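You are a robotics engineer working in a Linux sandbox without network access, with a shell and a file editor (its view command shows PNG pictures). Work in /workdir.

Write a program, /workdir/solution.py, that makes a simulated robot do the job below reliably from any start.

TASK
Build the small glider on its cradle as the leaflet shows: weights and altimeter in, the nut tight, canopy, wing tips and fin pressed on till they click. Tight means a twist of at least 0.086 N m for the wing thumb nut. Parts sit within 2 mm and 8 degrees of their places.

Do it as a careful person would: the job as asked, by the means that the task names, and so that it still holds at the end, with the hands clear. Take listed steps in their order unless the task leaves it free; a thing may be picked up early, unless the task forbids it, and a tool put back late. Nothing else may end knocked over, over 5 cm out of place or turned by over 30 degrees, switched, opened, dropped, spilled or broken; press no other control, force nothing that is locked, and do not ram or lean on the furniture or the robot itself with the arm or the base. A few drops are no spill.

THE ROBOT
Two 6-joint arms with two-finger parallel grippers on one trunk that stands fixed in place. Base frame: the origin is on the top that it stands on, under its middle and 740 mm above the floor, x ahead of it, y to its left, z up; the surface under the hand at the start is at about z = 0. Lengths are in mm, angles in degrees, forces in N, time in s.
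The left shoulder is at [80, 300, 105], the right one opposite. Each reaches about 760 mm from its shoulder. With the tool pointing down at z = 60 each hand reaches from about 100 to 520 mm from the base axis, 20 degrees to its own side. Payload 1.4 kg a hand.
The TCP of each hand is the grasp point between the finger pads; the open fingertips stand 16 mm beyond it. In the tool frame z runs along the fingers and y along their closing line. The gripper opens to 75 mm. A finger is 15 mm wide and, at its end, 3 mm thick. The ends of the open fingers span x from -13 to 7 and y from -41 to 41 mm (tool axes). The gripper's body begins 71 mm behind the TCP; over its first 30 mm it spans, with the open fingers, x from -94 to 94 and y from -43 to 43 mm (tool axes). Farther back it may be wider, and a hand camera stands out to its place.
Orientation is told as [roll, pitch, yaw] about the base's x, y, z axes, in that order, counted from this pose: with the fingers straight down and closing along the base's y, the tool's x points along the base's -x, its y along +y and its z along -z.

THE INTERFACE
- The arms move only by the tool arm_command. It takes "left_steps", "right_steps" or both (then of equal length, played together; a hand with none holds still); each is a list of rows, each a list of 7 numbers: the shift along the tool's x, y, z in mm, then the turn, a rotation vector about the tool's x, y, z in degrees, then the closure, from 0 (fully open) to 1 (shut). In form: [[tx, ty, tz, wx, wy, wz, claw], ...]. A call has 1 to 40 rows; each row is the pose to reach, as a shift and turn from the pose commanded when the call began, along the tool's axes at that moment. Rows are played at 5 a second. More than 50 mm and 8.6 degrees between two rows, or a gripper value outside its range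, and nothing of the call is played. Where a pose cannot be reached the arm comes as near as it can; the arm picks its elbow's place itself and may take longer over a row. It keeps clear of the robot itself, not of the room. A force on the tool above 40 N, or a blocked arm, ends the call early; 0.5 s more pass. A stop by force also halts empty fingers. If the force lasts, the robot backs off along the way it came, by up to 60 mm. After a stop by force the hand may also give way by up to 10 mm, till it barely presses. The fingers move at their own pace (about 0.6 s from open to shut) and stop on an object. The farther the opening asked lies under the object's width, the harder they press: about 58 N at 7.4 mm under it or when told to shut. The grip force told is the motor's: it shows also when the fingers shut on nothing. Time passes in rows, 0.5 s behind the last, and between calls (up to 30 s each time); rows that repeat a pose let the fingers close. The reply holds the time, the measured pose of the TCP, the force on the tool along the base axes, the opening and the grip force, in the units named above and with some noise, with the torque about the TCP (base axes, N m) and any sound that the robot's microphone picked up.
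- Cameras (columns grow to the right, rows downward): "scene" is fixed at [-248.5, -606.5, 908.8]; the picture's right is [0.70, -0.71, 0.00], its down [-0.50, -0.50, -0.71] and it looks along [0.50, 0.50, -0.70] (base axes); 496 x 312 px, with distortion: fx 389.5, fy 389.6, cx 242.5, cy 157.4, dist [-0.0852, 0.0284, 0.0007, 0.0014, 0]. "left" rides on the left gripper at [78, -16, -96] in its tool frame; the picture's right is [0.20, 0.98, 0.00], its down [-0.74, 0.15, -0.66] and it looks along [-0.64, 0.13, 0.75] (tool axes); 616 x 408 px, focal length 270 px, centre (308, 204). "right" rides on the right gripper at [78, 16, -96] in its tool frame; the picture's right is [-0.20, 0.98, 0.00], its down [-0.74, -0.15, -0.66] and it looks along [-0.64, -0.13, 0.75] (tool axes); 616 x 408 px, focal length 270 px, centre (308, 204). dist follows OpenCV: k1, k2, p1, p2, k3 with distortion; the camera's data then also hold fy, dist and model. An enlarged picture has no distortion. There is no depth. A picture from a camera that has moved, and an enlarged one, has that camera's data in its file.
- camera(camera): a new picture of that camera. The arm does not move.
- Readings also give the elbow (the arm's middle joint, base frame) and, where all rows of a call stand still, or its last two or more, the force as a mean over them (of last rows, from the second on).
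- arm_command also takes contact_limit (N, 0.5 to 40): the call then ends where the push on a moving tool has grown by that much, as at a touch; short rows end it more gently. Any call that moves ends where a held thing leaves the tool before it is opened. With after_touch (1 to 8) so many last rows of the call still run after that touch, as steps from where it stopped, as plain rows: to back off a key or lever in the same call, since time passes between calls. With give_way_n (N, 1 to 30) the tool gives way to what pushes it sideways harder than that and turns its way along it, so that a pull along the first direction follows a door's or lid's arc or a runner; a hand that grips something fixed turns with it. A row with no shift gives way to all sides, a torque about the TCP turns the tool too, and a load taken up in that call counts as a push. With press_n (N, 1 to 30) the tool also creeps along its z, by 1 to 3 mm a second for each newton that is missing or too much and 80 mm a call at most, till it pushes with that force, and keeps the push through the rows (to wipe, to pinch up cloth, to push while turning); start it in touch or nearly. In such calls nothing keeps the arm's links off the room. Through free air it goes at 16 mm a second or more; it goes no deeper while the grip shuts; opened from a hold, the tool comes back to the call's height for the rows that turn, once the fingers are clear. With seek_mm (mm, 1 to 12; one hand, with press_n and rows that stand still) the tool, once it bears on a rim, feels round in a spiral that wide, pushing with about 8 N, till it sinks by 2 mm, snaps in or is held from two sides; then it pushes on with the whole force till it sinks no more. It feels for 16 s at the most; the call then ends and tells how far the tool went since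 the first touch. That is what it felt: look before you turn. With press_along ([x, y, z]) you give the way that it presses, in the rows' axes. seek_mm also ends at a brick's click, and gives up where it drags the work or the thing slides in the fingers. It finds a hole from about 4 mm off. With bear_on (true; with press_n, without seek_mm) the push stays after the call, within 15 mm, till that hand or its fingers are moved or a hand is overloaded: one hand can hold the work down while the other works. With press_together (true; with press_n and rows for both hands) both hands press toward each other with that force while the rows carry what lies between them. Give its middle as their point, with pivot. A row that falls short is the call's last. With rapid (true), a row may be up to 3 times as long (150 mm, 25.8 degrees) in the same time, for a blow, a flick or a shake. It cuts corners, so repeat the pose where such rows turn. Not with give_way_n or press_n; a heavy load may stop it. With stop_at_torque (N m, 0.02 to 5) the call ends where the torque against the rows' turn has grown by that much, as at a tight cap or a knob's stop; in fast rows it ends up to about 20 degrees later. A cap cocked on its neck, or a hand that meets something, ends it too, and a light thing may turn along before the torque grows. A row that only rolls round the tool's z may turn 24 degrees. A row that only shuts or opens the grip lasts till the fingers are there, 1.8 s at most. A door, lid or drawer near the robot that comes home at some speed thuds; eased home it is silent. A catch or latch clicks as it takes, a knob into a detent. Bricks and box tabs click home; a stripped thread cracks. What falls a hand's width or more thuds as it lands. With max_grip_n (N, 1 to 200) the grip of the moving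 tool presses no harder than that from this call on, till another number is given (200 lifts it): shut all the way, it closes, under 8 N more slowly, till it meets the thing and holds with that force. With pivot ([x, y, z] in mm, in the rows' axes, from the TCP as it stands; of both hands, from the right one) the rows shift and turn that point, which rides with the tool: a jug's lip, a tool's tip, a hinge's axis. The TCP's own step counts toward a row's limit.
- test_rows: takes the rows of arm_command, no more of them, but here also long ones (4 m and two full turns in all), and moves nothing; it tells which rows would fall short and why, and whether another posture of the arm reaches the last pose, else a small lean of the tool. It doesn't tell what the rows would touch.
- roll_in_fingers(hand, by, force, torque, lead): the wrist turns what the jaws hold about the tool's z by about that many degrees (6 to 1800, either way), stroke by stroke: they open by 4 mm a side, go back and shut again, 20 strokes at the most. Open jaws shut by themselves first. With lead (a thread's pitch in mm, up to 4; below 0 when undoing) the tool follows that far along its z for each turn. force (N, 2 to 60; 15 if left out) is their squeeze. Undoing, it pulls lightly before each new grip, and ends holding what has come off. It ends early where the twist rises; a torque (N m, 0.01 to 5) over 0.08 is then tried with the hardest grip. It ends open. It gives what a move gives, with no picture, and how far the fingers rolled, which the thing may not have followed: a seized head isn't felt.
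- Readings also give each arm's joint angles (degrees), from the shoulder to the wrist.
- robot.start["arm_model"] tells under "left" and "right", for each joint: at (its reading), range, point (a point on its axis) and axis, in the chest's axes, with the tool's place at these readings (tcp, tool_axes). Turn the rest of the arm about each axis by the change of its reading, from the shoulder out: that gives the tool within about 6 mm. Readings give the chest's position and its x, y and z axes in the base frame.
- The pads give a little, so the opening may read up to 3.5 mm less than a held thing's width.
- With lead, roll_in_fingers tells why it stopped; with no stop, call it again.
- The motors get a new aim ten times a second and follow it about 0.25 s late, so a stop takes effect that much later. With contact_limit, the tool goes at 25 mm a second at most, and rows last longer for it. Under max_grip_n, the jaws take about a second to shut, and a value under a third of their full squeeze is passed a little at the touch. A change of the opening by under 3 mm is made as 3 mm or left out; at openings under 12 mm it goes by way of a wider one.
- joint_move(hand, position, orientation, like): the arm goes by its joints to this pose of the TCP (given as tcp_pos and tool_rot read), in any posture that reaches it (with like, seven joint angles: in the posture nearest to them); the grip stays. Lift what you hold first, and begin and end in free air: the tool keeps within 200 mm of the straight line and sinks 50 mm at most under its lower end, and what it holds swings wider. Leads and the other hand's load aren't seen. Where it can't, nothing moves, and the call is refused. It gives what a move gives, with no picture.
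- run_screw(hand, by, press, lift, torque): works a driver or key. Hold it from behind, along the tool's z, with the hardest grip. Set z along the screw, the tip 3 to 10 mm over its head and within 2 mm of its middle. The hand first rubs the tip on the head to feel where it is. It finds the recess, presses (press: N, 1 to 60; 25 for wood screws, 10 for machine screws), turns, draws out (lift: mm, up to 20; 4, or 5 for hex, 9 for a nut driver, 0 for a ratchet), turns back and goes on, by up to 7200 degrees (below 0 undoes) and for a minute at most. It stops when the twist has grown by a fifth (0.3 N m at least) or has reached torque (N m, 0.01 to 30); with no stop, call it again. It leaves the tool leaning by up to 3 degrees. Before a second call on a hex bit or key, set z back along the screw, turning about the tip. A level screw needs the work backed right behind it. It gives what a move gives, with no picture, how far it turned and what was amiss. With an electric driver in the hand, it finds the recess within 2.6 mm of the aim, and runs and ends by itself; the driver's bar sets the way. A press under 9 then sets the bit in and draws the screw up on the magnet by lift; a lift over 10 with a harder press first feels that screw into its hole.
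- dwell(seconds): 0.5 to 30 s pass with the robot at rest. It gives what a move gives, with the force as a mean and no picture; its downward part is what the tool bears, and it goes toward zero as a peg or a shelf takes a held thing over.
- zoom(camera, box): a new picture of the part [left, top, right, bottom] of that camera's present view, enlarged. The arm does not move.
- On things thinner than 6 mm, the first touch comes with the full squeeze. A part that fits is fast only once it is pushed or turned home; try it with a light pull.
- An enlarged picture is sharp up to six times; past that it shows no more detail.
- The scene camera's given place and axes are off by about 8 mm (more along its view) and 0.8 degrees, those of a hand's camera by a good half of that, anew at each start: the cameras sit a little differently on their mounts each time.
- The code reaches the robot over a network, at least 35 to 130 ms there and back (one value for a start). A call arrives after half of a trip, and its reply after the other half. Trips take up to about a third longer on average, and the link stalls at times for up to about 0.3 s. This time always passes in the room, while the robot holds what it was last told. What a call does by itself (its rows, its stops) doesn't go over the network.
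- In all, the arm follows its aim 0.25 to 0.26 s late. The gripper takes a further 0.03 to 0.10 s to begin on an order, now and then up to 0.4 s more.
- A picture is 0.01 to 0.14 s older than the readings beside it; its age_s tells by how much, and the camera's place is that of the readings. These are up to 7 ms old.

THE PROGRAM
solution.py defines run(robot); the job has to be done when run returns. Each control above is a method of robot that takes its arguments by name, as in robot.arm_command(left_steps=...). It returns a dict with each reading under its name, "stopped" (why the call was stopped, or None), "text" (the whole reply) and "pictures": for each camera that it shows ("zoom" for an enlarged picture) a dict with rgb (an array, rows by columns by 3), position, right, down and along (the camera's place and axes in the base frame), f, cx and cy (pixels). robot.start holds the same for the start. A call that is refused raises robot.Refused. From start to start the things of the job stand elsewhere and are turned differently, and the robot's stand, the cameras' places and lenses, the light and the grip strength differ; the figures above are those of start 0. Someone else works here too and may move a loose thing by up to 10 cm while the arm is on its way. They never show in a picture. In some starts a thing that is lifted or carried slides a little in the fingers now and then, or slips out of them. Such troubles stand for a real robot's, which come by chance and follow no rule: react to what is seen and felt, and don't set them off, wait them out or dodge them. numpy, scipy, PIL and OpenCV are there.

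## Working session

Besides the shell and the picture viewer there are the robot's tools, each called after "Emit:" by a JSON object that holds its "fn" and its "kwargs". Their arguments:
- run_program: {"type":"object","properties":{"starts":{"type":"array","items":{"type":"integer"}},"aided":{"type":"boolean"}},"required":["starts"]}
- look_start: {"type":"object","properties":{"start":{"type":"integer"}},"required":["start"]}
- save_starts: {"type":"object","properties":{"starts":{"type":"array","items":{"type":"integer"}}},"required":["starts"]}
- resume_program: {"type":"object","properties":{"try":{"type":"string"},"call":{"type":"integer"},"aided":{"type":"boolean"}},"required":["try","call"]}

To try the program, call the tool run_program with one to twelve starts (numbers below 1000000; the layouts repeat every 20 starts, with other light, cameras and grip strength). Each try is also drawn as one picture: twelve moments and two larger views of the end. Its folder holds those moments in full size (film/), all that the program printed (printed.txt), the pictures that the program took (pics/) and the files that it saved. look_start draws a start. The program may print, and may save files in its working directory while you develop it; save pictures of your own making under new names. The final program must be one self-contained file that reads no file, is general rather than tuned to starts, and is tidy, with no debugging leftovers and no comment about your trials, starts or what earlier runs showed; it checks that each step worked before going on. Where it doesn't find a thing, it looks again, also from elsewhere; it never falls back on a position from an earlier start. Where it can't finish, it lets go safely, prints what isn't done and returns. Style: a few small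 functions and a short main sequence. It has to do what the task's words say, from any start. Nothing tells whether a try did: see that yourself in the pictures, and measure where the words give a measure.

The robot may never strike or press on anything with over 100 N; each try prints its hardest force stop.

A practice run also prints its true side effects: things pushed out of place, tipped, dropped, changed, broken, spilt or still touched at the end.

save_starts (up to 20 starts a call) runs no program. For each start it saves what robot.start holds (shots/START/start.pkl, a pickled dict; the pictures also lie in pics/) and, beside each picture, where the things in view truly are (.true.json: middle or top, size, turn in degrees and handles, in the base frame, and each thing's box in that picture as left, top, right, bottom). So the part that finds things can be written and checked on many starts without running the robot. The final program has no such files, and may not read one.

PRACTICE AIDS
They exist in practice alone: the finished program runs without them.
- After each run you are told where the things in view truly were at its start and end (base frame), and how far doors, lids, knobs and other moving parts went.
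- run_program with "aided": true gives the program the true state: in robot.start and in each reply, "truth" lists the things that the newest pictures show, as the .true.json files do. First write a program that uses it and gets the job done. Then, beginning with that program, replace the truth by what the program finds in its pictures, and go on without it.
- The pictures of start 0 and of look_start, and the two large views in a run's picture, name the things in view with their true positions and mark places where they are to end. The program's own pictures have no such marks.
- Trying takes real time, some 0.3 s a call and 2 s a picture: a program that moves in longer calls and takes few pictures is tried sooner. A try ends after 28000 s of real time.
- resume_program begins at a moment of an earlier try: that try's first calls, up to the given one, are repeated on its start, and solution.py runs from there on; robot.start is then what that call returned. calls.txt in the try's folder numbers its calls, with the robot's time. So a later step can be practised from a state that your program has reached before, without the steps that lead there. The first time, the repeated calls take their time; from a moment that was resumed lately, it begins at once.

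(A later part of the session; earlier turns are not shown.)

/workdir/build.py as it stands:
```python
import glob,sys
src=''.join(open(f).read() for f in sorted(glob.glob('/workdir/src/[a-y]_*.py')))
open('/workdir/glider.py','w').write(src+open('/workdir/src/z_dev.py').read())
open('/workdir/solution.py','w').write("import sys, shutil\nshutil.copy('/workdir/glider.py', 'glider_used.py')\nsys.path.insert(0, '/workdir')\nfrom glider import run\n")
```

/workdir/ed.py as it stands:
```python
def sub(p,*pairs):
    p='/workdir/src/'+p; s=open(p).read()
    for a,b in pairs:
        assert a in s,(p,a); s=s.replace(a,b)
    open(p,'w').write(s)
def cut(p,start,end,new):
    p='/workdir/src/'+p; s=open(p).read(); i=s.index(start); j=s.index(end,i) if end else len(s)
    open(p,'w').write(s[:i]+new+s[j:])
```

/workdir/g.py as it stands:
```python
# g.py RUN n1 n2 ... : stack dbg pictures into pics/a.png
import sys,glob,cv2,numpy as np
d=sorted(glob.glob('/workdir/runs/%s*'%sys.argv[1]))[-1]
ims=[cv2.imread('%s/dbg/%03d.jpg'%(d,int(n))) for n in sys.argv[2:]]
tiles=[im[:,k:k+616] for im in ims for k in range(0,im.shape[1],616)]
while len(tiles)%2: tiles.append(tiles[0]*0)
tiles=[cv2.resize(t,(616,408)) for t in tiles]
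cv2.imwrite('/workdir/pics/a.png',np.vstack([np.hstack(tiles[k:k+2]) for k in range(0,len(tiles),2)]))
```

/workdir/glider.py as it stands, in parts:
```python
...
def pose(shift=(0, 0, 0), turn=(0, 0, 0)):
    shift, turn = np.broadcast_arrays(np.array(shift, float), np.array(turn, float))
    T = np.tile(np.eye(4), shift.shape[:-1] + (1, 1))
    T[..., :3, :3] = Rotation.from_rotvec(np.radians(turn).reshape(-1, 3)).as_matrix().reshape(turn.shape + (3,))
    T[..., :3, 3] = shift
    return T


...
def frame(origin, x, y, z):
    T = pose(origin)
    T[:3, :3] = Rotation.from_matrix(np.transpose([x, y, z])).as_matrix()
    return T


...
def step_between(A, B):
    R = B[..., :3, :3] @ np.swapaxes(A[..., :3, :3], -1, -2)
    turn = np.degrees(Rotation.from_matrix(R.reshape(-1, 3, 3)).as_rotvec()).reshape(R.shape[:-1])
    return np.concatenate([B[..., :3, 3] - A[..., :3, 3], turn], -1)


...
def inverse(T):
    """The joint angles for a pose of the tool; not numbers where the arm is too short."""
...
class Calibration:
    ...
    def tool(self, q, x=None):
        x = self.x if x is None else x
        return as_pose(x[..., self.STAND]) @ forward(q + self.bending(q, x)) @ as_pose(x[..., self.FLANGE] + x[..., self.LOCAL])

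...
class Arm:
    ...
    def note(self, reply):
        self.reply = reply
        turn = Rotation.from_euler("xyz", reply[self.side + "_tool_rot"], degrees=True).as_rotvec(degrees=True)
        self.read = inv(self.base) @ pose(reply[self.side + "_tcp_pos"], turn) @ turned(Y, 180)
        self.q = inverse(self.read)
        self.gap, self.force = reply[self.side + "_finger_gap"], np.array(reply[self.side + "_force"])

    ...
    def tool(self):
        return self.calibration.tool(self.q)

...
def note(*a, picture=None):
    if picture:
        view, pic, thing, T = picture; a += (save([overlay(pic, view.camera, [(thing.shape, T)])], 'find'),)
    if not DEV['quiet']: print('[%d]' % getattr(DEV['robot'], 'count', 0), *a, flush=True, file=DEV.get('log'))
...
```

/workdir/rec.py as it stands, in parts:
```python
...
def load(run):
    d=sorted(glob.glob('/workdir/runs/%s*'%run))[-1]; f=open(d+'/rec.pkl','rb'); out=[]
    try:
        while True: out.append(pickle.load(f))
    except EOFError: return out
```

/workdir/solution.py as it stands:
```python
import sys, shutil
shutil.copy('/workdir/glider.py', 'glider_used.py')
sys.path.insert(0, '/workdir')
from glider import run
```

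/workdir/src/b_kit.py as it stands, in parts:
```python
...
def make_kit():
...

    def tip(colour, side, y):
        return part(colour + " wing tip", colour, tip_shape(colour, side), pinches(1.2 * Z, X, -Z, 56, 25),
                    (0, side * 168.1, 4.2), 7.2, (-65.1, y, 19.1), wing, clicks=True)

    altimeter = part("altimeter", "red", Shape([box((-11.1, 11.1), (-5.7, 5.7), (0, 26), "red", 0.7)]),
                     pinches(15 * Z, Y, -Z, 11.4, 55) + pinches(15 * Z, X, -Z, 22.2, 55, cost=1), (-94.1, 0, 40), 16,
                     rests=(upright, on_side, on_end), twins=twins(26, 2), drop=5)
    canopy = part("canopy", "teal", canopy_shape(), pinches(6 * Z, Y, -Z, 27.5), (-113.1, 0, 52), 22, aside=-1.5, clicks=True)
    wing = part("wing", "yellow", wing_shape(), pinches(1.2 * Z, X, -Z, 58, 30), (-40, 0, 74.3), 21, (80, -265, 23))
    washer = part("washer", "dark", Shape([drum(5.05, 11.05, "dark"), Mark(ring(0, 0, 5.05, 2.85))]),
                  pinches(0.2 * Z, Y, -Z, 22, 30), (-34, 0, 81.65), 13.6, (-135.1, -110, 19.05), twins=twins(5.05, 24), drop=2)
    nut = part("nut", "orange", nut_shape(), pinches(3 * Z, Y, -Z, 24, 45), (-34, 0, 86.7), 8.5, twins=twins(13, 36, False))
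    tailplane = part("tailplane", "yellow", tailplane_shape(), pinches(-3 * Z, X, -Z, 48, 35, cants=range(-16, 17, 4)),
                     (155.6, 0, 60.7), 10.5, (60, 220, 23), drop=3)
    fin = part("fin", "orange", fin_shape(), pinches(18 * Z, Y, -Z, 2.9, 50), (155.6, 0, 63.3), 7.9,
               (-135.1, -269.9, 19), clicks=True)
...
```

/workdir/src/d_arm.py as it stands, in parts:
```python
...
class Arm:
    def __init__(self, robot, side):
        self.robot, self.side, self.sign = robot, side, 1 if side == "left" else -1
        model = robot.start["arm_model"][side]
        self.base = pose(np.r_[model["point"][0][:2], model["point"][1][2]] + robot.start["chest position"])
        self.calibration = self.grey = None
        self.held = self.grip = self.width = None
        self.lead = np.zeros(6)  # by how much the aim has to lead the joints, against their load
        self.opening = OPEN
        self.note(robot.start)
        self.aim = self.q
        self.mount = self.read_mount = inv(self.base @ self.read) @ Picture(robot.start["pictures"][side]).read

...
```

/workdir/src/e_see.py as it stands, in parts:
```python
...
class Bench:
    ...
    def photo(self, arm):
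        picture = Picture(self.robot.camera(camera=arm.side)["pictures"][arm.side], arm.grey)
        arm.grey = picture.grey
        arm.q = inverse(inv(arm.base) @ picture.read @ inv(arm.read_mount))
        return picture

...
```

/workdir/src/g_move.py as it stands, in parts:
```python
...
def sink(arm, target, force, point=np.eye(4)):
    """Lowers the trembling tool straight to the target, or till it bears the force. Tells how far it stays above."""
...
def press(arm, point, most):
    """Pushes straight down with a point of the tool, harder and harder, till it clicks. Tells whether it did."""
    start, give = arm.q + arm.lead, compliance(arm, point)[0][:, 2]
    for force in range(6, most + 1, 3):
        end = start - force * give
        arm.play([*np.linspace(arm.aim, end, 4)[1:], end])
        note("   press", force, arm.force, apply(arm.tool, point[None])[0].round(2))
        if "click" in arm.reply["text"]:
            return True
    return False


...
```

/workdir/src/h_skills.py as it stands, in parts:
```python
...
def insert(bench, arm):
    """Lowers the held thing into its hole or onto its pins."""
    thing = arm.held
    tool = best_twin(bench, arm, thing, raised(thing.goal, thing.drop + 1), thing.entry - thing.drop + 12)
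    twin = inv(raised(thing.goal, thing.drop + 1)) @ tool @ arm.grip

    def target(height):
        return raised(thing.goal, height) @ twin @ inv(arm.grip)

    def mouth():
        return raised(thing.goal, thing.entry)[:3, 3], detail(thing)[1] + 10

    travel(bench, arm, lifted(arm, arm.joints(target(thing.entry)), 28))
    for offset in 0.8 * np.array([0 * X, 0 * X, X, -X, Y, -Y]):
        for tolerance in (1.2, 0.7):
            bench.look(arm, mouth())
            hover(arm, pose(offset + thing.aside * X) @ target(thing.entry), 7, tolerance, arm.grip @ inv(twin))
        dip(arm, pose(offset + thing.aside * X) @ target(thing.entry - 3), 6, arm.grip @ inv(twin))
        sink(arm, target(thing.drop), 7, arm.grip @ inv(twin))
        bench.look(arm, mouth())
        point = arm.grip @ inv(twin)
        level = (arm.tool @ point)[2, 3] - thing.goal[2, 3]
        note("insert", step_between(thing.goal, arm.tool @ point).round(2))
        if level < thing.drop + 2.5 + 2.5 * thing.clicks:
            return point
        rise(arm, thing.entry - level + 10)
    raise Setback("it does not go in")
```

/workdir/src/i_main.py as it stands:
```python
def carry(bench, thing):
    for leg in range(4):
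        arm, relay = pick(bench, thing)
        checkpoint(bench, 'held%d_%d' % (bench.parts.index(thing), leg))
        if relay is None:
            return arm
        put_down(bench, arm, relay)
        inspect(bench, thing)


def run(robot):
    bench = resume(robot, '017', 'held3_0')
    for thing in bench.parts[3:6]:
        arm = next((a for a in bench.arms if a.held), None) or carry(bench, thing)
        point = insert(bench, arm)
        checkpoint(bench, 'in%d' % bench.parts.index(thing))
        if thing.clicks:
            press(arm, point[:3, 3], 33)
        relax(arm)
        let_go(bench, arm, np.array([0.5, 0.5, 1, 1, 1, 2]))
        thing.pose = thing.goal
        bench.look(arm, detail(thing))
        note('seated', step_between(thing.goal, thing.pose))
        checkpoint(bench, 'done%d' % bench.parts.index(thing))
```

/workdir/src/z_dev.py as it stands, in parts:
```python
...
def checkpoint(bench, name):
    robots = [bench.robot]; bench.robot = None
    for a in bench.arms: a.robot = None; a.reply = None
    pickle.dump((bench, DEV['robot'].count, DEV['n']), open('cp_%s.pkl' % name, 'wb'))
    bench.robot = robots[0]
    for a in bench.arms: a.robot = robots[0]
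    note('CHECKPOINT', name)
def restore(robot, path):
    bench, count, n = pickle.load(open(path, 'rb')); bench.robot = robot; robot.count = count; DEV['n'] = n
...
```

```bash
cd /workdir; grep -v "hover\|travel" runs/019*/log.txt | cut -c1-190 | sed -n '1,200p' | awk '!/dip above/' | head -120
```

```text
[193]  look #52 r trust 0.90 [-1.7  0.2 -0.1 -0.2  0.2  0.4] canop:0.96/157 grip [ 0.1 -0.1  0.1  0.3  0.1  0. ]
[198]  look #53 r trust 0.93 [ 0.2 -0.7 -0.2  0.1  0.1 -0.2] canop:0.94/249 grip [ 0.4  0.1 -0.7  0.6  0.7  0.2]
[200]    sink above 19.0 push 0.0 [  2.5   0.3 -19.    1.   -1.3   0.3] [-0.9 -1.1  0. ] [ 0.01  0.52 -0.09  0.02  0.12  0.25]
[201]    sink above 9.7 push 0.0 [ 0.3 -0.2 -9.7  0.7 -0.6  0.1] [ 0.3  1.4 -0.1] [-0.14 -0.5   0.64 -0.63 -0.02 -0.07]
[202]    sink above 2.9 push 0.0 [-0.1  0.  -2.9  0.4 -0.5  0.1] [1.3 1.3 3.4] [ 0.02 -0.17  0.84 -0.88  0.12  0.08]
[203]    sink above 2.8 push 0.0 [ 1.  -0.  -2.8 -0.1 -0.3  0. ] [-0.5  0.8  2. ] [-0.02  0.55  0.55 -0.82  0.31  0.14]
[204]    sink above 2.4 push 2.5 [ 1.3 -0.  -2.4 -0.2 -0.3 -0.1] [-1.1 -1.   5. ] [-0.03  1.14  0.76 -0.95  0.85  0.21]
[205]    sink above 2.2 push 5.0 [ 1.2  0.2 -2.2 -0.1 -0.3  0. ] [-0.5 -0.7  7.1] [-0.02  1.61  1.18 -1.29  1.24  0.11]
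[207]  look #54 r trust 0.90 [ 0.  -0.   0.9  0.2  0.  -0.1] canop:0.92/180 grip [ 0.5  0.1 -0.5  0.2  0.6 -0.2]
[207] insert [-1.7   0.12  3.55  0.05  0.96  0.08]
[207] CHECKPOINT in3
[208]    press 6 [0.3 0.3 6.8] [-114.87    0.62   55.48]
[209]    press 9 [ 0.7  0.6 10.3] [-114.43    0.04   54.99]
[210]    press 12 [-0.9 -0.3 12.3] [-114.72   -0.19   54.51]
[211]    press 15 [-0.1  0.3 15.6] [-114.72   -0.39   54.11]
[212]    press 18 [ 1.8  0.2 20. ] [-115.22   -0.13   53.83]
[213]    press 21 [ 0.5  0.  20.4] [-115.15   -0.45   53.36]
[214]    press 24 [-0.3 -0.1 24.2] [-115.21   -1.39   52.41]
[215] REPLY arm_command {'heard': 'snap'} ['heard: snap']
[215]    press 27 [ 1.8  1.6 26.5] [-116.67   -1.81   50.57]
[216]    press 30 [ 1.7  1.3 28.8] [-116.35   -2.31   49.7 ]
[217]    press 33 [ 0.9  1.1 30. ] [-116.7    -2.72   47.2 ]
[222]  look #55 r trust 0.94 [ 0.8 -0.5 -1.9 -0.1 -0.2 -0. ]  
[222] seated [ 0.05 -0.24 -0.1  -0.19 -0.06  0.45]
[222] CHECKPOINT done3
[222] plan wing 0.9 0.0 0.0 0.8
[225]  look #56 r trust 0.98 [ 1.4 -1.7 -0.1 -0.  -0.2  0.1]  
[230]  look #57 r trust 0.97 [ 0.8 -1.  -1.2 -0.   0.   0. ]  
[231]    sink above 16.2 push 0.0 [ -2.6  -0.3 -16.2  -0.1   2.8  -0. ] [ 1.   0.  -0.2] [-0.04 -0.46 -0.26  0.15 -0.01 -0.04]
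[232]    sink above 15.8 push 0.0 [ -0.6  -0.3 -15.8  -0.1   1.1  -0.1] [-1.7 -0.8 -0.5] [-0.06  0.72 -0.25  0.02  0.04  0.05]
[233]    sink above 13.5 push 2.5 [  2.4  -0.8 -13.5  -0.3   0.    0.1] [-0.8 -0.6 -0.3] [-0.05  0.75 -0.3   0.04 -0.2  -0.12]
[234]    sink above 12.4 push 1.5 [  0.8  -1.7 -12.4  -0.4   0.3  -0.1] [ 0.8 -0.2  0.9] [-0.13  0.47 -0.14 -0.02  0.08 -0.05]
[235]    sink above 7.1 push 4.0 [ 1.6 -2.  -7.1 -0.7 -0.3 -0.2] [0.  0.6 0.7] [-0.04  0.57  0.11  0.03 -0.03  0.2 ]
[236]    sink above 2.5 push 3.0 [ 1.8 -1.4 -2.5 -0.6 -0.1 -0. ] [-0.7  0.5  0.5] [ 0.    0.55 -0.24  0.16  0.05  0.01]
[237]    sink above 0.9 push 2.0 [ 1.1 -1.  -0.9 -0.4 -0.  -0. ] [-0.2  0.8 -0.6] [-0.03  0.35  0.04 -0.2   0.01 -0.01]
[238]    sink above 0.7 push 1.0 [ 1.  -0.2 -0.7 -0.4 -0.  -0.2] [-1.1 -0.1  0.2] [ 0.1   0.08 -0.13 -0.19  0.19  0.32]
[239] gap 57.4 58.0
[242]  look #58 r trust 0.89 [ 0.6 -1.1 -0.3 -0.2  0.  -0. ] wing:0.98/567 grip [-0.9 -0.3 -0.1  0.1  0.  -0. ]
[242] CHECKPOINT held4_0
[245]  look #59 r trust 0.89 [ 0.2 -1.7 -0.2 -0.1  0.1 -0.2] wing:0.99/554 grip [-0.   0.2  0.   0.1 -0.   0. ]
[248]  look #60 r trust 0.91 [-0.4 -0.5 -0.3 -0.1  0.1  0.2] wing:0.98/554 grip [-0.1 -0.   0.1  0.1  0.   0. ]
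[255]    sink above 20.2 push 0.0 [ -0.7   0.3 -20.2   0.2  -0.3   0.1] [-1.2 -1.3  4.9] [-0.01  1.64  0.39 -0.42 -0.03 -0.11]
[256]    sink above 20.3 push 0.0 [ -0.5  -0.2 -20.3  -0.2   0.4   0.1] [-0.1 -1.3  4.2] [-0.13  0.87  1.17 -1.21 -0.23 -0.26]
[257]    sink above 20.3 push 2.5 [ -0.8   0.1 -20.3  -0.2   0.5   0.1] [ 0.6 -0.2  4.5] [-0.1   1.56  0.55 -0.36 -0.52 -0.25]
[258]    sink above 20.1 push 5.0 [ -0.4   0.4 -20.1  -0.3   0.2  -0. ] [-0.8  0.2  6.7] [ 0.02  2.12  1.   -0.67 -0.44 -0.01]
[259]    sink above 19.8 push 7.5 [ -0.1   0.1 -19.8  -0.3   0.2   0.2] [-0.2 -0.5 10.6] [-0.04  2.72  1.4  -0.82 -0.67 -0.28]
[261]  look #61 r trust 0.91 [ 1.3 -1.7  1.  -0.  -0.3 -0.2] wing:0.99/563 grip [-0.2 -0.1  0.3 -0.  -0.1 -0. ]
[261] insert [ 1.99 -1.32 20.3   0.4  -0.61 -0.45]
[264]  look #62 r trust 0.90 [-0.2 -0.1 -1.4  0.   0.3  0.2] wing:0.99/555 grip [ 0.2  0.1 -0.3  0.   0.1 -0. ]
[270]  look #63 r trust 0.91 [ 0.7 -1.6 -1.  -0.1  0.  -0.1] wing:0.98/557 grip [ 0. -0. -0. -0.  0.  0.]
[275]    sink above 20.5 push 0.0 [  0.6  -0.1 -20.5   0.   -0.4  -0.2] [-1.3 -0.5  2.9] [ 0.01  1.46 -0.14 -0.17  0.15 -0.03]
[276]    sink above 19.9 push 0.0 [  0.5  -0.6 -19.9  -0.1  -0.3  -0.1] [0.2 1.4 3.9] [-0.04  0.49  1.27 -1.49  0.2  -0.11]
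[277]    sink above 12.5 push 2.5 [  0.5  -1.4 -12.5   0.3  -0.8  -0.2] [-0.5 -0.4 -0.7] [-0.06  0.39  0.18 -0.09  0.15  0.02]
[278]    sink above 5.6 push 1.5 [-0.2 -0.7 -5.6  0.3 -0.6 -0. ] [-0.2  1.6  1.3] [-0.01  0.2   0.05 -0.03  0.01 -0.14]
[279]    sink above 1.7 push 0.5 [ 0.2 -1.1 -1.7  0.3 -0.6 -0.1] [1.5 2.  1.9] [-0.07  0.05  0.47 -0.53  0.16 -0.09]
[280]    sink above 1.3 push 0.0 [ 0.  -1.  -1.3  0.3 -0.4  0.1] [1.4 1.5 3.7] [-0.13  0.02  0.74 -0.82 -0.04 -0.36]
[281]    sink above 0.7 push 2.5 [ 0.2 -0.7 -0.7  0.2 -0.2 -0.1] [-1.   0.6  5.7] [-0.16  0.91  0.63 -0.63 -0.31 -0.22]
[283]  look #64 r trust 0.91 [ 1.  -1.   0.3 -0.1 -0.1  0.1] wing:0.96/582 grip [-0.3 -0.1  0.4 -0.3  0.1 -0. ]
[283] insert [ 0.38  0.39  0.35 -0.39  0.28  0.21]
[283] CHECKPOINT in4
[288]  look #65 r trust 0.94 [ 1.5 -1.8 -0.7  0.   0.  -0.2]  
[288] seated [ 0.31  0.06 -0.61 -0.57  0.3   0.34]
[288] CHECKPOINT done4
[288] plan washer 0.4 0.0 0.0 0.4
[291]  look #66 r trust 0.90 [ 0.6 -0.7 -0.6 -0.1  0.2 -0.2]  
[294]  look #67 r trust 0.88 [ 0.7 -0.8 -0.5 -0.2 -0.   0.1]  
[295]    sink above 15.8 push 0.0 [ -3.7  -4.3 -15.8  -3.8   3.3   0. ] [-0.3  0.1  0.9] [-0.04 -0.17 -0.23  0.3  -0.12 -0.2 ]
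[296]    sink above 9.1 push 0.0 [ 0.3  0.  -9.1 -0.4  0.2 -0.3] [-0.6 -0.8  0. ] [-0.07  0.55 -0.56  0.43 -0.    0.03]
[297]    sink above 5.4 push 0.0 [ 0.1 -1.2 -5.4 -0.3  0.2 -0.3] [0.9 0.1 1.3] [-0.23  0.42  0.24 -0.38 -0.03 -0.12]
[298]    sink above 1.2 push 0.0 [ 0.7 -0.9 -1.2 -0.4  0.1 -0.5] [0.1 0.5 0.5] [-0.21  0.4  -0.21  0.06  0.12  0.1 ]
[299]    sink above 0.1 push 0.0 [ 1.1  0.2 -0.1  0.   0.1 -0.2] [ 0.7 -0.5  1. ] [-0.29  0.2  -0.38  0.12 -0.16 -0.27]
[300] gap 20.2 22.0
[303]  look #68 r trust 0.85 [ 1.5 -1.1 -0.4  0.1 -0.1  0. ] washe:1.00/109 grip [-1.2 -0.2 -0.6  0.2  0.5 -0.1]
[303] CHECKPOINT held5_0
[306]  look #69 r trust 0.94 [ 0.7 -0.9 -0.3  0.  -0.1  0. ] washe:1.00/63 grip [-0.2  0.   0.3 -0.1  0.1  0.1]
[311]  look #70 r trust 0.94 [ 1.4 -0.5 -0.7  0.   0.   0. ] washe:0.99/94 grip [-0.  -0.   0.   0.1 -0.4 -0.1]
[316]    sink above 11.2 push 0.0 [ -0.3   0.5 -11.2   0.   -0.1   0.3] [-1.7 -0.1  3.6] [ 0.03  1.9  -0.15 -0.06  0.1  -0.15]
[317]    sink above 11.6 push 0.0 [ -1.1   0.4 -11.6   0.3   0.3   0.3] [1.1 1.5 6.5] [-0.11  0.49  1.47 -1.66 -0.35 -0.37]
[318]    sink above 11.3 push 2.5 [ -0.7   0.1 -11.3   0.1   0.5   0.1] [0.7 0.6 6. ] [-0.22  1.31  0.59 -0.22 -1.01 -0.29]
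[319]    sink above 10.7 push 5.0 [ -0.5   0.7 -10.7   0.1   0.2  -0.1] [-2.1 -0.4  6.3] [-0.07  1.93  0.96 -0.18 -1.44  0.05]
[320]    sink above 10.3 push 7.5 [  0.4  -0.4 -10.3  -0.    0.1  -0.1] [1.  1.  9.4] [-0.2   2.54  1.53 -0.15 -1.81 -0.1 ]
[322]  look #71 r trust 0.94 [ 2.2 -1.2  0.6 -0.1 -0.3 -0.1] washe:1.00/94 grip [-0.  -0.   0.  -0.1  0.1 -0. ]
[322] insert [ 1.93 -0.77 12.96 -0.39 -0.45  0.1 ]
[325]  look #72 r trust 0.94 [ 1.  -0.  -1.1  0.   0.2  0.1] washe:1.00/99 grip [-0.   0.   0.1  0.  -0.2 -0. ]
[330]  look #73 r trust 0.94 [ 1.6 -1.1 -0.8 -0.1  0.  -0. ] washe:1.00/95 grip [-0.  -0.1  0.   0.1 -0.1 -0. ]
[336]    sink above 11.1 push 0.0 [ -0.5   0.  -11.1   0.1  -0.2   0.1] [-0.7 -0.8  4.1] [ 0.09  2.   -0.13 -0.08  0.08  0.09]
[337]    sink above 11.4 push 0.0 [ -1.5   0.3 -11.4  -0.1   0.5   0.2] [0.8 1.3 5.9] [-0.01  1.02  0.94 -1.12 -0.36 -0.06]
[338]    sink above 11.0 push 2.5 [ -1.3   0.1 -11.    0.    0.5   0.1] [-1.1 -1.8  4.1] [-0.11  1.53  0.45 -0.02 -1.09 -0.06]
[339]    sink above 10.7 push 5.0 [ -0.9  -0.4 -10.7  -0.2   0.4   0.3] [0.5 0.6 7.6] [-0.12  2.14  0.96  0.11 -1.5  -0.28]
[341]  look #74 r trust 0.93 [ 1.7 -0.7  0.4 -0.1 -0.3 -0. ] washe:1.00/91 grip [-0.   0.   0.  -0.2  0.1 -0. ]
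[341] insert [ 2.66 -0.26 13.13 -0.25 -0.68 -0.23]
[344]  look #75 r trust 0.94 [ 0.8  0.1 -0.7  0.1  0.2  0.1] washe:1.00/98 grip [-0.   0.   0.1 -0.  -0.  -0. ]
[349]  look #76 r trust 0.94 [ 1.8 -1.6 -0.7 -0.1  0.  -0. ] washe:1.00/95 grip [ 0.  -0.  -0.   0.1 -0.1 -0. ]
[355]    sink above 10.9 push 0.0 [ -0.4   0.8 -10.9   0.3  -0.3   0.2] [-2.  -0.9  2.6] [ 0.03  1.67 -0.04 -0.35  0.04 -0.05]
[356]    sink above 11.3 push 0.0 [ -1.9   0.6 -11.3   0.    0.6   0.2] [0.5 2.6 6.8] [ 0.03  0.96  0.93 -1.04 -0.44 -0.11]
[357]    sink above 10.9 push 2.5 [ -1.4   0.3 -10.9  -0.1   0.6   0.1] [-0.2  0.8  4.6] [-0.06  1.66  0.16  0.33 -1.04 -0.1 ]
[358]    sink above 10.5 push 5.0 [ -0.6  -0.7 -10.5   0.1   0.5  -0. ] [-0.2 -0.4  7.2] [-0.24  2.01  0.97  0.17 -1.59 -0.18]
[360]  look #77 r trust 0.94 [ 2.  -1.5  0.6 -0.1 -0.2 -0.1] washe:1.00/91 grip [-0.   0.   0.  -0.2  0.1  0. ]
[360] insert [ 2.82 -0.86 13.08 -0.44 -0.64 -0.04]
[363]  look #78 r trust 0.94 [ 0.3  0.5 -0.9  0.1  0.2  0.2] washe:1.00/98 grip [-0.  -0.   0.1  0.1 -0.  -0. ]
[369]  look #79 r trust 0.94 [ 1.9 -1.4 -0.8 -0.1  0.1 -0.1] washe:0.99/94 grip [-0.  -0.   0.   0.2 -0.1 -0. ]
[375]    sink above 11.1 push 0.0 [  0.2   0.7 -11.1   0.2  -0.3   0.3] [-0.8 -0.8  4.1] [ 0.18  1.63 -0.13 -0.18  0.02  0.05]
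[376]    sink above 11.1 push 0.0 [ -0.7   1.  -11.1   0.5   0.3   0.3] [0.1 1.5 7.4] [-0.12  0.87  1.19 -1.56 -0.68 -0.34]
[378]  look #80 r trust 0.94 [ 1.4 -0.2  0.2 -0.1 -0.1  0. ] washe:1.00/94 grip [-0.   0.   0.  -0.1  0.1 -0. ]
[378] insert [ 2.06 -1.29 13.29 -0.86 -0.55 -0.18]
[381]  look #81 r trust 0.94 [ 1.3 -0.3 -0.6  0.1 -0.1  0. ] washe:1.00/100 grip [-0.  -0.   0.1 -0.1 -0.1  0.1]
[387]  look #82 r trust 0.94 [ 1.9 -1.5 -0.8 -0.2  0.  -0.1] washe:1.00/93 grip [ 0.  -0.  -0.   0.2 -0.1  0. ]
[393]    sink above 10.9 push 0.0 [ -0.4  -0.7 -10.9   0.1  -0.2   0. ] [-2.6 -2.   2.9] [ 0.09  1.55 -0.08 -0.09  0.04  0.06]
[394]    sink above 11.1 push 0.0 [ -0.9  -0.7 -11.1   0.1   0.6   0. ] [0.2 1.1 6.6] [-0.23  0.84  0.96 -0.95 -0.57 -0.28]
[395]    sink above 10.8 push 2.5 [ -0.5  -0.6 -10.8  -0.1   0.5  -0.1] [-0.7  0.3  5.8] [-0.16  1.54  0.35  0.22 -0.97 -0.11]
[396]    sink above 10.7 push 5.0 [ -0.2  -0.6 -10.7  -0.1   0.1  -0.1] [-1.5 -0.6  6.7] [-0.    1.93  1.17 -0.07 -1.2   0.13]
[397]    sink above 10.3 push 7.5 [ -0.2  -0.6 -10.3   0.   -0.   -0.3] [-2.  -0.7  8.8] [-0.01  2.37  1.82 -0.19 -1.79  0.21]
[399]  look #83 r trust 0.94 [ 1.6 -0.7  0.4  0.  -0.3 -0. ] washe:1.00/91 grip [-0.  -0.   0.  -0.2  0.1  0. ]
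[399] insert [ 2.08  0.17 12.81 -0.37 -0.25  0.27]
[402]  look #84 r trust 0.94 [ 1.  -0.4 -1.2  0.   0.1  0. ] washe:1.00/97 grip [-0.   0.   0.1  0.1 -0.   0. ]
[407]  look #85 r trust 0.95 [ 2.  -1.9 -0.9 -0.2 -0.  -0.1] washe:1.00/95 grip [-0.  0. -0. -0.  0. -0.]
[412]    sink above 11.0 push 0.0 [ -0.5   1.3 -11.    0.1  -0.2   0.1] [-1.5 -1.7  3.8] [ 0.22  1.63 -0.06 -0.01  0.11  0.04]
[413]    sink above 11.2 push 0.0 [  0.2   0.2 -11.2   0.3   0.1  -0.1] [0.3 0.4 6.1] [-0.09  0.54  1.48 -1.73 -0.23 -0.07]
[414]    sink above 10.8 push 2.5 [ -0.6   1.1 -10.8   0.3   0.3  -0.1] [-0.6 -1.4  5. ] [ 0.02  1.27  0.71 -0.38 -1.01  0.04]
[415]    sink above 10.1 push 5.0 [  0.2   0.8 -10.1   0.1   0.2  -0.2] [-1.5 -1.   6.6] [ 0.    2.01  0.98 -0.15 -1.41  0.1 ]
```

```bash
cd /workdir; cat rec.py; cat > t.py <<'E'
import pickle,glob,sys
import numpy as np
from glider import *
f=open(glob.glob('runs/019*/rec.pkl')[0],'rb'); start=pickle.load(f)
b=pickle.load(open(glob.glob('runs/019*/cp_done3.pkl')[0],'rb'))[0]
arm=b.arms[1]; n=189
while True:
    try: name,kw,r=pickle.load(f)
    except EOFError: break
    n+=1
    if name=='arm_command': arm.note(r); q=arm.q; T=arm.tool
    if name=='camera' and n>230 and n<350:
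        p=r['pictures']['right']; read=frame(p["position"], p["right"], p["down"], p["along"])
        q2=inverse(inv(arm.base) @ read @ inv(arm.read_mount))
        print(n,(q2-q).round(2), step_between(T,arm.calibration.tool(q2)).round(2))
E
python t.py
```

```text
import pickle,glob
def load(run):
    d=sorted(glob.glob('/workdir/runs/%s*'%run))[-1]; f=open(d+'/rec.pkl','rb'); out=[]
    try:
        while True: out.append(pickle.load(f))
    except EOFError: return out
241 [-0.16  0.07 -0.04 -0.07  0.04 -0.13] [ 0.46 -1.14 -0.29 -0.03 -0.04 -0.03]
244 [-0.18 -0.12  0.3  -0.11  0.01 -0.18] [ 0.45 -1.32 -0.54 -0.05  0.02 -0.  ]
247 [-0.24 -0.11  0.22 -0.05 -0.04 -0.25] [ 0.68 -1.48 -0.31 -0.01  0.04  0.01]
260 [-0.09 -0.04  0.2  -0.13  0.06 -0.13] [ 0.39 -0.72 -0.57 -0.06 -0.04  0.03]
263 [-0.23 -0.04  0.13 -0.04 -0.   -0.24] [ 0.95 -1.27 -0.27 -0.02  0.    0.01]
269 [-0.22 -0.1   0.28 -0.15  0.02 -0.21] [ 0.76 -1.4  -0.61 -0.03 -0.02 -0.01]
282 [-0.15  0.02  0.08 -0.06  0.11 -0.15] [ 0.91 -0.94 -0.45 -0.1  -0.06 -0.01]
287 [-0.14 -0.03  0.19 -0.08  0.06 -0.16] [ 0.54 -1.03 -0.58 -0.09 -0.    0.01]
290 [-0.34  0.08  0.02 -0.02  0.03 -0.34] [ 1.09 -0.97 -0.35 -0.07  0.03  0.  ]
293 [-0.23  0.03  0.09 -0.06  0.06 -0.23] [ 0.69 -0.97 -0.43 -0.1  -0.02 -0.  ]
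302 [-0.32 -0.05  0.14 -0.07  0.09 -0.33] [ 0.94 -1.3  -0.35 -0.07 -0.05  0.01]
305 [-0.22  0.07 -0.01 -0.05  0.03 -0.16] [ 1.26 -0.73 -0.34 -0.02 -0.01 -0.06]
310 [-0.15  0.    0.16 -0.17  0.01 -0.18] [ 0.77 -0.55 -0.7   0.   -0.02  0.03]
321 [-0.29  0.08  0.04 -0.14  0.05 -0.18] [ 1.67 -0.96 -0.56 -0.01 -0.05 -0.11]
324 [-0.26  0.16 -0.14  0.    0.05 -0.29] [ 1.72 -0.66 -0.26 -0.05 -0.02  0.02]
329 [-0.19  0.09  0.01 -0.08  0.11 -0.2 ] [ 1.34 -0.71 -0.47 -0.08 -0.07  0.01]
340 [-0.24  0.06  0.01 -0.08  0.04 -0.19] [ 1.36 -0.8  -0.32 -0.02 -0.04 -0.04]
343 [-0.26  0.04  0.   -0.04  0.02 -0.26] [ 1.38 -0.95 -0.21 -0.02 -0.01 -0.  ]
348 [-0.22  0.1  -0.04 -0.02  0.06 -0.25] [ 1.36 -0.76 -0.32 -0.07 -0.03  0.03]
```

```bash
cd /workdir; python g.py 019 73 74
```

```text
(no output)
```

View /workdir/pics/a.png

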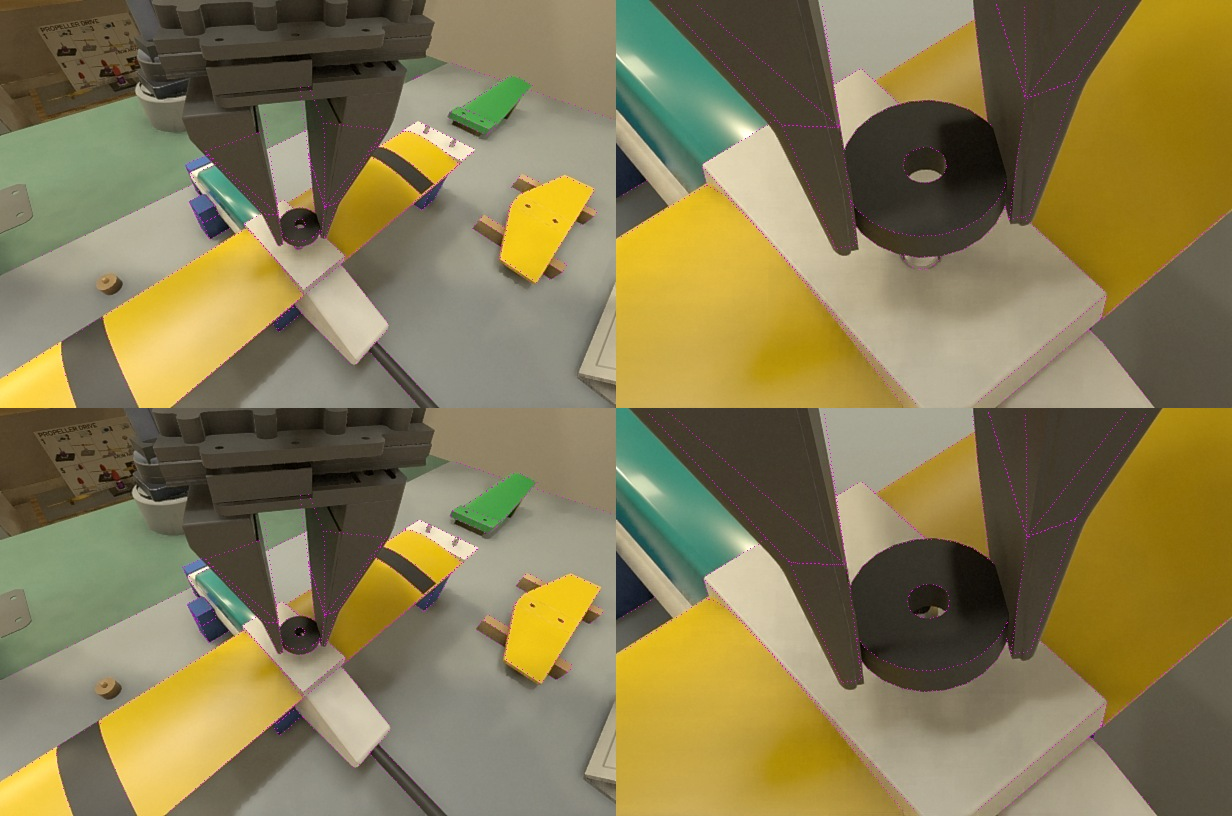

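```bash
cd /workdir; cat > t.py <<'E'
import pickle,glob,sys
import numpy as np
from glider import *
b=pickle.load(open(glob.glob('runs/019*/cp_done3.pkl')[0],'rb'))[0]
for run,n in (('015',0),('017',174),('019',189)):
  f=open(glob.glob('runs/%s*/rec.pkl'%run)[0],'rb'); start=pickle.load(f)
  k=0
  while True:
    try: name,kw,r=pickle.load(f)
    except EOFError: break
    n+=1
    if name in('arm_command','joint_move'): 
        for arm in b.arms: arm.note(r)
        last=r
    if name=='camera' and n<330 and n>5:
        k+=1
        if run=='015' and k%4: continue
        arm=b.arms[kw['camera']=='right']
        p=r['pictures'][arm.side]; read=frame(p["position"], p["right"], p["down"], p["along"])
        m=inv(arm.base@arm.read)@read
        d=step_between(arm.base@arm.read@arm.read_mount,read)
        print(run,n,arm.side[0],'base',d[:3].round(2),'tool',(m-arm.read_mount)[:3,3].round(2),last['chest position'],arm.gap,arm.q.round(0))
E
python t.py
```

```text
015 14 r base [-0.16 -0.77 -0.71] tool [ 0.76 -0.55  0.5 ] [-0.0, 0.0, 105.1] 20.0 [35. -8. 88. 82. 90.  0.]
015 22 l base [0.43 0.04 0.11] tool [-0.19  0.39 -0.08] [-0.0, 0.0, 105.1] 74.9 [-61.  -8.  99.  76.  92.  -1.]
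015 40 r base [ 0.22 -1.13 -0.79] tool [ 1.29 -0.52  0.12] [-0.0, 0.0, 105.1] 75.0 [75. 23. 71. 54. 88.  1.]
015 52 r base [ 0.17 -0.05 -0.55] tool [-0.02 -0.03  0.58] [-0.0, 0.0, 105.1] 75.0 [-10.  -2. 108.  57.  88.   3.]
015 70 r base [ 0.17  0.2  -0.31] tool [-0.06  0.25  0.32] [-0.0, 0.0, 105.1] 10.4 [ 49.   6. 101.  71.  88.  78.]
015 92 r base [-0.28  0.08 -0.72] tool [ 0.27 -0.11  0.72] [-0.0, 0.0, 105.1] 20.3 [ 49.   6. 103.  68.  88.  79.]
015 109 l base [ 0.26 -0.08 -0.15] tool [-0.25 -0.01  0.18] [-0.0, 0.0, 105.1] 10.6 [-60.  29.  69.  76.  86. -44.]
015 137 l base [-0.01  0.15 -0.06] tool [0.05 0.14 0.06] [-0.0, 0.0, 105.1] 20.5 [-60.  29.  71.  74.  85. -44.]
015 155 l base [0.24 0.07 0.25] tool [-0.26  0.07 -0.22] [-0.0, 0.0, 105.1] 10.9 [-56.  32.  64.  79.  85. -55.]
015 173 l base [0.2  0.03 0.15] tool [-0.21  0.03 -0.12] [-0.0, 0.0, 105.1] 19.8 [-57.  31.  66.  77.  84. -54.]
017 178 r base [ 1.16 -0.5  -0.22] tool [1.27 0.04 0.18] [-0.0, 0.0, 105.1] 45.4 [ 71.  20.  92.  66.  89. -88.]
017 181 r base [ 1.48 -0.66 -0.34] tool [1.63 0.02 0.28] [-0.0, 0.0, 105.1] 45.4 [ 71.  20.  99.  56.  88. -85.]
017 188 r base [ 1.31 -0.75 -0.24] tool [1.51 0.13 0.19] [-0.0, 0.0, 105.1] 27.0 [ 71.  22.  94.  63.  88. -84.]
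017 192 r base [-0.24 -0.29 -0.07] tool [ 0.24 -0.29  0.06] [-0.0, 0.0, 105.1] 27.0 [48. 14. 90. 73. 88. 47.]
017 195 r base [ 0.01  0.03 -0.23] tool [-0.    0.01  0.23] [-0.0, 0.0, 105.1] 27.0 [47. 13. 95. 68. 88. 48.]
017 202 r base [-0.18 -0.07 -0.43] tool [ 0.19 -0.1   0.42] [-0.0, 0.0, 105.1] 27.0 [47. 13. 97. 66. 88. 48.]
017 206 r base [-0.3  -0.17 -0.2 ] tool [ 0.31 -0.19  0.17] [-0.0, 0.0, 105.1] 27.0 [47. 12. 97. 66. 88. 48.]
017 211 r base [-0.07 -0.09 -0.36] tool [ 0.08 -0.12  0.35] [-0.0, 0.0, 105.1] 27.0 [47. 12. 99. 65. 88. 48.]
017 215 r base [-0.14 -0.4  -0.35] tool [ 0.17 -0.43  0.3 ] [-0.0, 0.0, 105.1] 27.0 [ 49.   9. 100.  64.  90.  49.]
017 222 r base [-0.1  -0.12 -0.19] tool [ 0.12 -0.13  0.18] [-0.0, 0.0, 105.1] 27.0 [ 49.  11. 102.  62.  91.  49.]
017 226 r base [-0.25 -0.22 -0.17] tool [ 0.27 -0.23  0.13] [-0.0, 0.0, 105.1] 27.0 [ 49.   9. 102.  62.  91.  49.]
017 233 r base [-0.02 -0.06 -0.45] tool [ 0.05 -0.09  0.44] [-0.0, 0.0, 105.1] 27.0 [ 50.  10. 103.  61.  91.  50.]
017 238 r base [-0.1  -0.08 -0.5 ] tool [ 0.15 -0.13  0.48] [-0.0, 0.0, 105.1] 27.0 [ 49.   9. 102.  61.  91.  49.]
017 244 r base [ 0.02 -0.24 -0.42] tool [ 0.02 -0.27  0.4 ] [-0.0, 0.0, 105.1] 27.0 [ 50.  10. 102.  61.  91.  50.]
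017 249 r base [-0.06 -0.09 -0.35] tool [ 0.1  -0.12  0.33] [-0.0, 0.0, 105.1] 27.0 [ 49.   8. 103.  61.  91.  50.]
017 256 r base [ 0.25 -0.3  -0.32] tool [-0.22 -0.32  0.32] [-0.0, 0.0, 105.1] 27.0 [ 49.  10. 103.  60.  91.  50.]
019 192 r base [-0.14 -0.02 -0.14] tool [ 0.14 -0.02  0.13] [-0.0, 0.0, 105.1] 27.0 [48. 14. 90. 73. 88. 47.]
019 197 r base [ 0.25 -0.49 -0.16] tool [-0.25 -0.5   0.12] [-0.0, 0.0, 105.1] 27.0 [48. 12. 97. 67. 88. 48.]
019 206 r base [-0.02 -0.35 -0.65] tool [ 0.03 -0.4   0.62] [-0.0, 0.0, 105.1] 27.0 [ 47.  13. 102.  61.  88.  48.]
019 221 r base [-0.12 -0.23 -0.38] tool [ 0.11 -0.25  0.36] [-0.0, 0.0, 105.1] 35.0 [47. 14. 96. 69. 87. 48.]
019 224 r base [ 0.53 -0.91 -0.47] tool [ 0.95 -0.51  0.4 ] [-0.0, 0.0, 105.1] 75.0 [  1.  24.  84.  70.  84. -89.]
019 229 r base [ 0.93 -0.9  -0.37] tool [ 0.94 -0.91  0.33] [-0.0, 0.0, 105.1] 75.0 [  1.  23.  92.  61.  84. -89.]
019 241 r base [ 0.35 -1.11 -0.24] tool [ 1.13 -0.33  0.11] [-0.0, 0.0, 105.1] 57.4 [  1.  24.  86.  68.  83. -89.]
019 244 r base [ 0.49 -1.26 -0.48] tool [ 1.32 -0.47  0.28] [-0.0, 0.0, 105.1] 57.4 [ 46.  23.  75.  77.  84. -44.]
019 247 r base [ 0.78 -1.49 -0.29] tool [ 1.52 -0.76  0.05] [-0.0, 0.0, 105.1] 57.4 [ 47.  21.  81.  72.  84. -44.]
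019 260 r base [ 0.39 -0.66 -0.5 ] tool [ 0.73 -0.39  0.39] [-0.0, 0.0, 105.1] 57.4 [ 46.  21.  82.  70.  84. -44.]
019 263 r base [ 0.99 -1.27 -0.25] tool [ 1.29 -0.98  0.05] [-0.0, 0.0, 105.1] 57.4 [ 46.  21.  79.  73.  84. -44.]
019 269 r base [ 0.73 -1.37 -0.57] tool [ 1.45 -0.71  0.34] [-0.0, 0.0, 105.1] 57.4 [ 46.  20.  81.  71.  83. -44.]
019 282 r base [ 0.81 -0.82 -0.33] tool [ 0.87 -0.81  0.19] [-0.0, 0.0, 105.1] 57.4 [ 46.  22.  85.  67.  83. -44.]
019 287 r base [ 0.56 -0.92 -0.46] tool [ 0.98 -0.55  0.31] [-0.0, 0.0, 105.1] 66.4 [ 46.  22.  76.  75.  84. -44.]
019 290 r base [ 1.17 -0.89 -0.26] tool [ 1.12 -0.97  0.2 ] [-0.0, 0.0, 105.1] 40.3 [ 49.  -6. 122.  63.  87. -52.]
019 293 r base [ 0.68 -0.85 -0.3 ] tool [ 1.   -0.46  0.23] [-0.0, 0.0, 105.1] 40.3 [ 50.  -7. 128.  53.  88. -53.]
019 302 r base [ 0.9  -1.22 -0.25] tool [ 1.4  -0.59  0.19] [-0.0, 0.0, 105.1] 20.2 [ 50.  -6. 124.  61.  88. -54.]
019 305 r base [ 1.2  -0.79 -0.29] tool [1.44 0.09 0.25] [-0.0, 0.0, 105.1] 20.2 [  49.   17.   81.   79.   88. -100.]
019 310 r base [ 0.78 -0.55 -0.67] tool [0.97 0.13 0.63] [-0.0, 0.0, 105.1] 20.2 [  49.   17.   88.   73.   88. -101.]
019 321 r base [ 1.52 -1.09 -0.48] tool [1.88 0.22 0.43] [-0.0, 0.0, 105.1] 20.2 [  50.   17.   88.   72.   88. -101.]
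019 324 r base [ 1.73 -0.59 -0.16] tool [ 1.8  -0.33  0.14] [-0.0, 0.0, 105.1] 20.2 [  49.   17.   86.   75.   88. -101.]
019 329 r base [ 1.25 -0.61 -0.31] tool [ 1.39 -0.07  0.28] [-0.0, 0.0, 105.1] 20.2 [  49.   16.   88.   72.   88. -101.]
```

```bash
cd /workdir; cat > e.py <<'E'
from ed import *
sub('e_see.py',("""        arm.q = inverse(inv(arm.base) @ picture.read @ inv(arm.read_mount))
""","""        before = arm.read
        arm.note(self.robot.dwell(seconds=0.5))
        note("     settle", step_between(before, arm.read).round(2))
"""))
sub('d_arm.py',("self.mount = self.read_mount = inv","self.mount = inv"))
sub('g_move.py',('''"click" in arm.reply["text"]''','''arm.reply.get("heard")'''))
sub('i_main.py',("'017', 'held3_0'","'019', 'held4_0'"),("parts[3:6]","parts[4:6]"))
sub('h_skills.py',("sink(arm, target(thing.drop), 7,","sink(arm, pose(-thing.aside / 2 * X) @ target(thing.drop), 7,"))
sub('b_kit.py',("aside=-1.5","aside=-2"))
E
python e.py; python build.py
```

```text
(no output)
```

Emit:
{"fn": "resume_program", "kwargs": {"try": "runs/019_start0", "call": 53}}

```text
start 0: the program crashed; ended at 123 s after 24 calls; force stops 0; side effects: none; picture: runs/020_start0/film.png
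truly, at the start (base frame, mm): brass nose weight middle [149.0, -9.0, 13.0], turned 120.0 degrees; brass nose weight middle [352.0, 239.0, 22.0], turned 31.0 degrees; altimeter middle [297.0, 216.0, 22.0], turned 158.0 degrees; yellow wing middle [443.0, -315.0, 29.0], turned -90.0 degrees; black wing washer middle [228.0, -160.0, 22.0], turned -90.0 degrees; tailplane middle [423.0, 170.0, 25.0], turned -90.0 degrees; teal canopy middle [225.0, 24.0, 20.0], turned 65.0 degrees; wing thumb nut middle [347.0, -355.0, 16.0], turned 64.0 degrees; green wing tip middle [298.0, 322.0, 38.0], turned -90.0 degrees; red wing tip middle [298.0, -437.0, 38.0], turned -90.0 degrees; orange fin middle [231.0, -320.0, 53.0], turned -90.0 degrees; small glider leaflet middle [589.0, 265.0, 142.0], turned -90.0 degrees; white fuselage middle [363.0, -50.0, 65.0], turned -90.0 degrees; glider rigging board middle [423.0, -20.0, 37.0], turned -90.0 degrees; orange t-shirt middle [522.0, -640.0, 35.0], its own corners (two of the hem, then the upper outer ends) [[441.0, -635.0, 2.0], [517.0, -617.0, 1.0], [538.0, -738.0, 1.0], [461.0, -567.0, 3.0]], the middle of its top edge [614.0, -693.0, 2.0], 17% lying open; red terry cloth middle [277.0, -647.0, 20.0], its own corners [[267.0, -621.0, 3.0], [381.0, -622.0, 3.0], [390.0, -650.0, 3.0], [195.0, -580.0, 3.0]], 26% lying open
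truly, at the end (base frame, mm): brass nose weight middle [149.0, -9.0, 13.0], turned 120.0 degrees; brass nose weight middle [352.0, 239.0, 22.0], turned 31.0 degrees; altimeter middle [297.0, 216.0, 22.0], turned 158.0 degrees; yellow wing middle [443.0, -315.0, 29.0], turned -90.0 degrees; black wing washer middle [228.0, -160.0, 22.0], turned -90.0 degrees; tailplane middle [423.0, 170.0, 25.0], turned -90.0 degrees; teal canopy middle [225.0, 24.0, 20.0], turned 65.0 degrees; wing thumb nut middle [347.0, -355.0, 16.0], turned 64.0 degrees; green wing tip middle [298.0, 322.0, 38.0], turned -90.0 degrees; red wing tip middle [298.0, -437.0, 38.0], turned -90.0 degrees; orange fin middle [231.0, -320.0, 53.0], turned -90.0 degrees; small glider leaflet middle [589.0, 265.0, 142.0], turned -90.0 degrees; orange t-shirt middle [522.0, -640.0, 35.0], its own corners (two of the hem, then the upper outer ends) [[441.0, -635.0, 2.0], [517.0, -617.0, 1.0], [538.0, -738.0, 1.0], [461.0, -567.0, 3.0]], the middle of its top edge [614.0, -693.0, 2.0], 17% lying open; white fuselage middle [363.0, -50.0, 65.0], turned -90.0 degrees; glider rigging board middle [423.0, -20.0, 37.0], turned -90.0 degrees; red terry cloth middle [277.0, -647.0, 20.0], its own corners [[267.0, -621.0, 3.0], [381.0, -622.0, 3.0], [390.0, -650.0, 3.0], [195.0, -580.0, 3.0]], 26% lying open
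real 37 s, cpu 1 s
Traceback (most recent call last):
  File "/workdir/glider.py", line 1395, in run
    try: _run(DEV['robot'])
         ~~~~^^^^^^^^^^^^^^
  File "/workdir/glider.py", line 1340, in run
    point = insert(bench, arm)
  File "/workdir/glider.py", line 1315, in insert
    sink(arm, pose(-thing.aside / 2 * X) @ target(thing.drop), 7, arm.grip @ inv(twin))
    ~~~~^^^^^^^^^^^^^^^^^^^^^^^^^^^^^^^^^^^^^^^^^^^^^^^^^^^^^^^^^^^^^^^^^^^^^^^^^^^^^^^
  File "/workdir/glider.py", line 1115, in sink
    arm.play(shaken(np.linspace(arm.aim, end, 7)[1:], 1.2, 0.5))
    ~~~~~~~~^^^^^^^^^^^^^^^^^^^^^^^^^^^^^^^^^^^^^^^^^^^^^^^^^^^^
  File "/workdir/glider.py", line 707, in play
    raise Setback("the arm cannot reach there")
glider.Setback: the arm cannot reach there
```

```bash
cd /workdir; sed -n '240,246p' runs/019*/calls.txt | cut -c1-120; cat > e.py <<'E'
from ed import *
sub('z_dev.py',("    for a in bench.arms: a.robot = robot\n    return bench\ndef refresh","""    for a in bench.arms:
        a.robot = robot
        if 'left_tcp_pos' in robot.start:
            q = a.q; a.note(robot.start); assert norm(q - a.q) < 1.5, 'wrong moment'
    return bench
def refresh"""))
E
python e.py; python build.py
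```

```text
240 358.8 s arm_command
241 358.9 s camera
242 359.0 s zoom
243 363.6 s arm_command
244 363.6 s camera
245 363.7 s zoom
246 366.3 s arm_command
```

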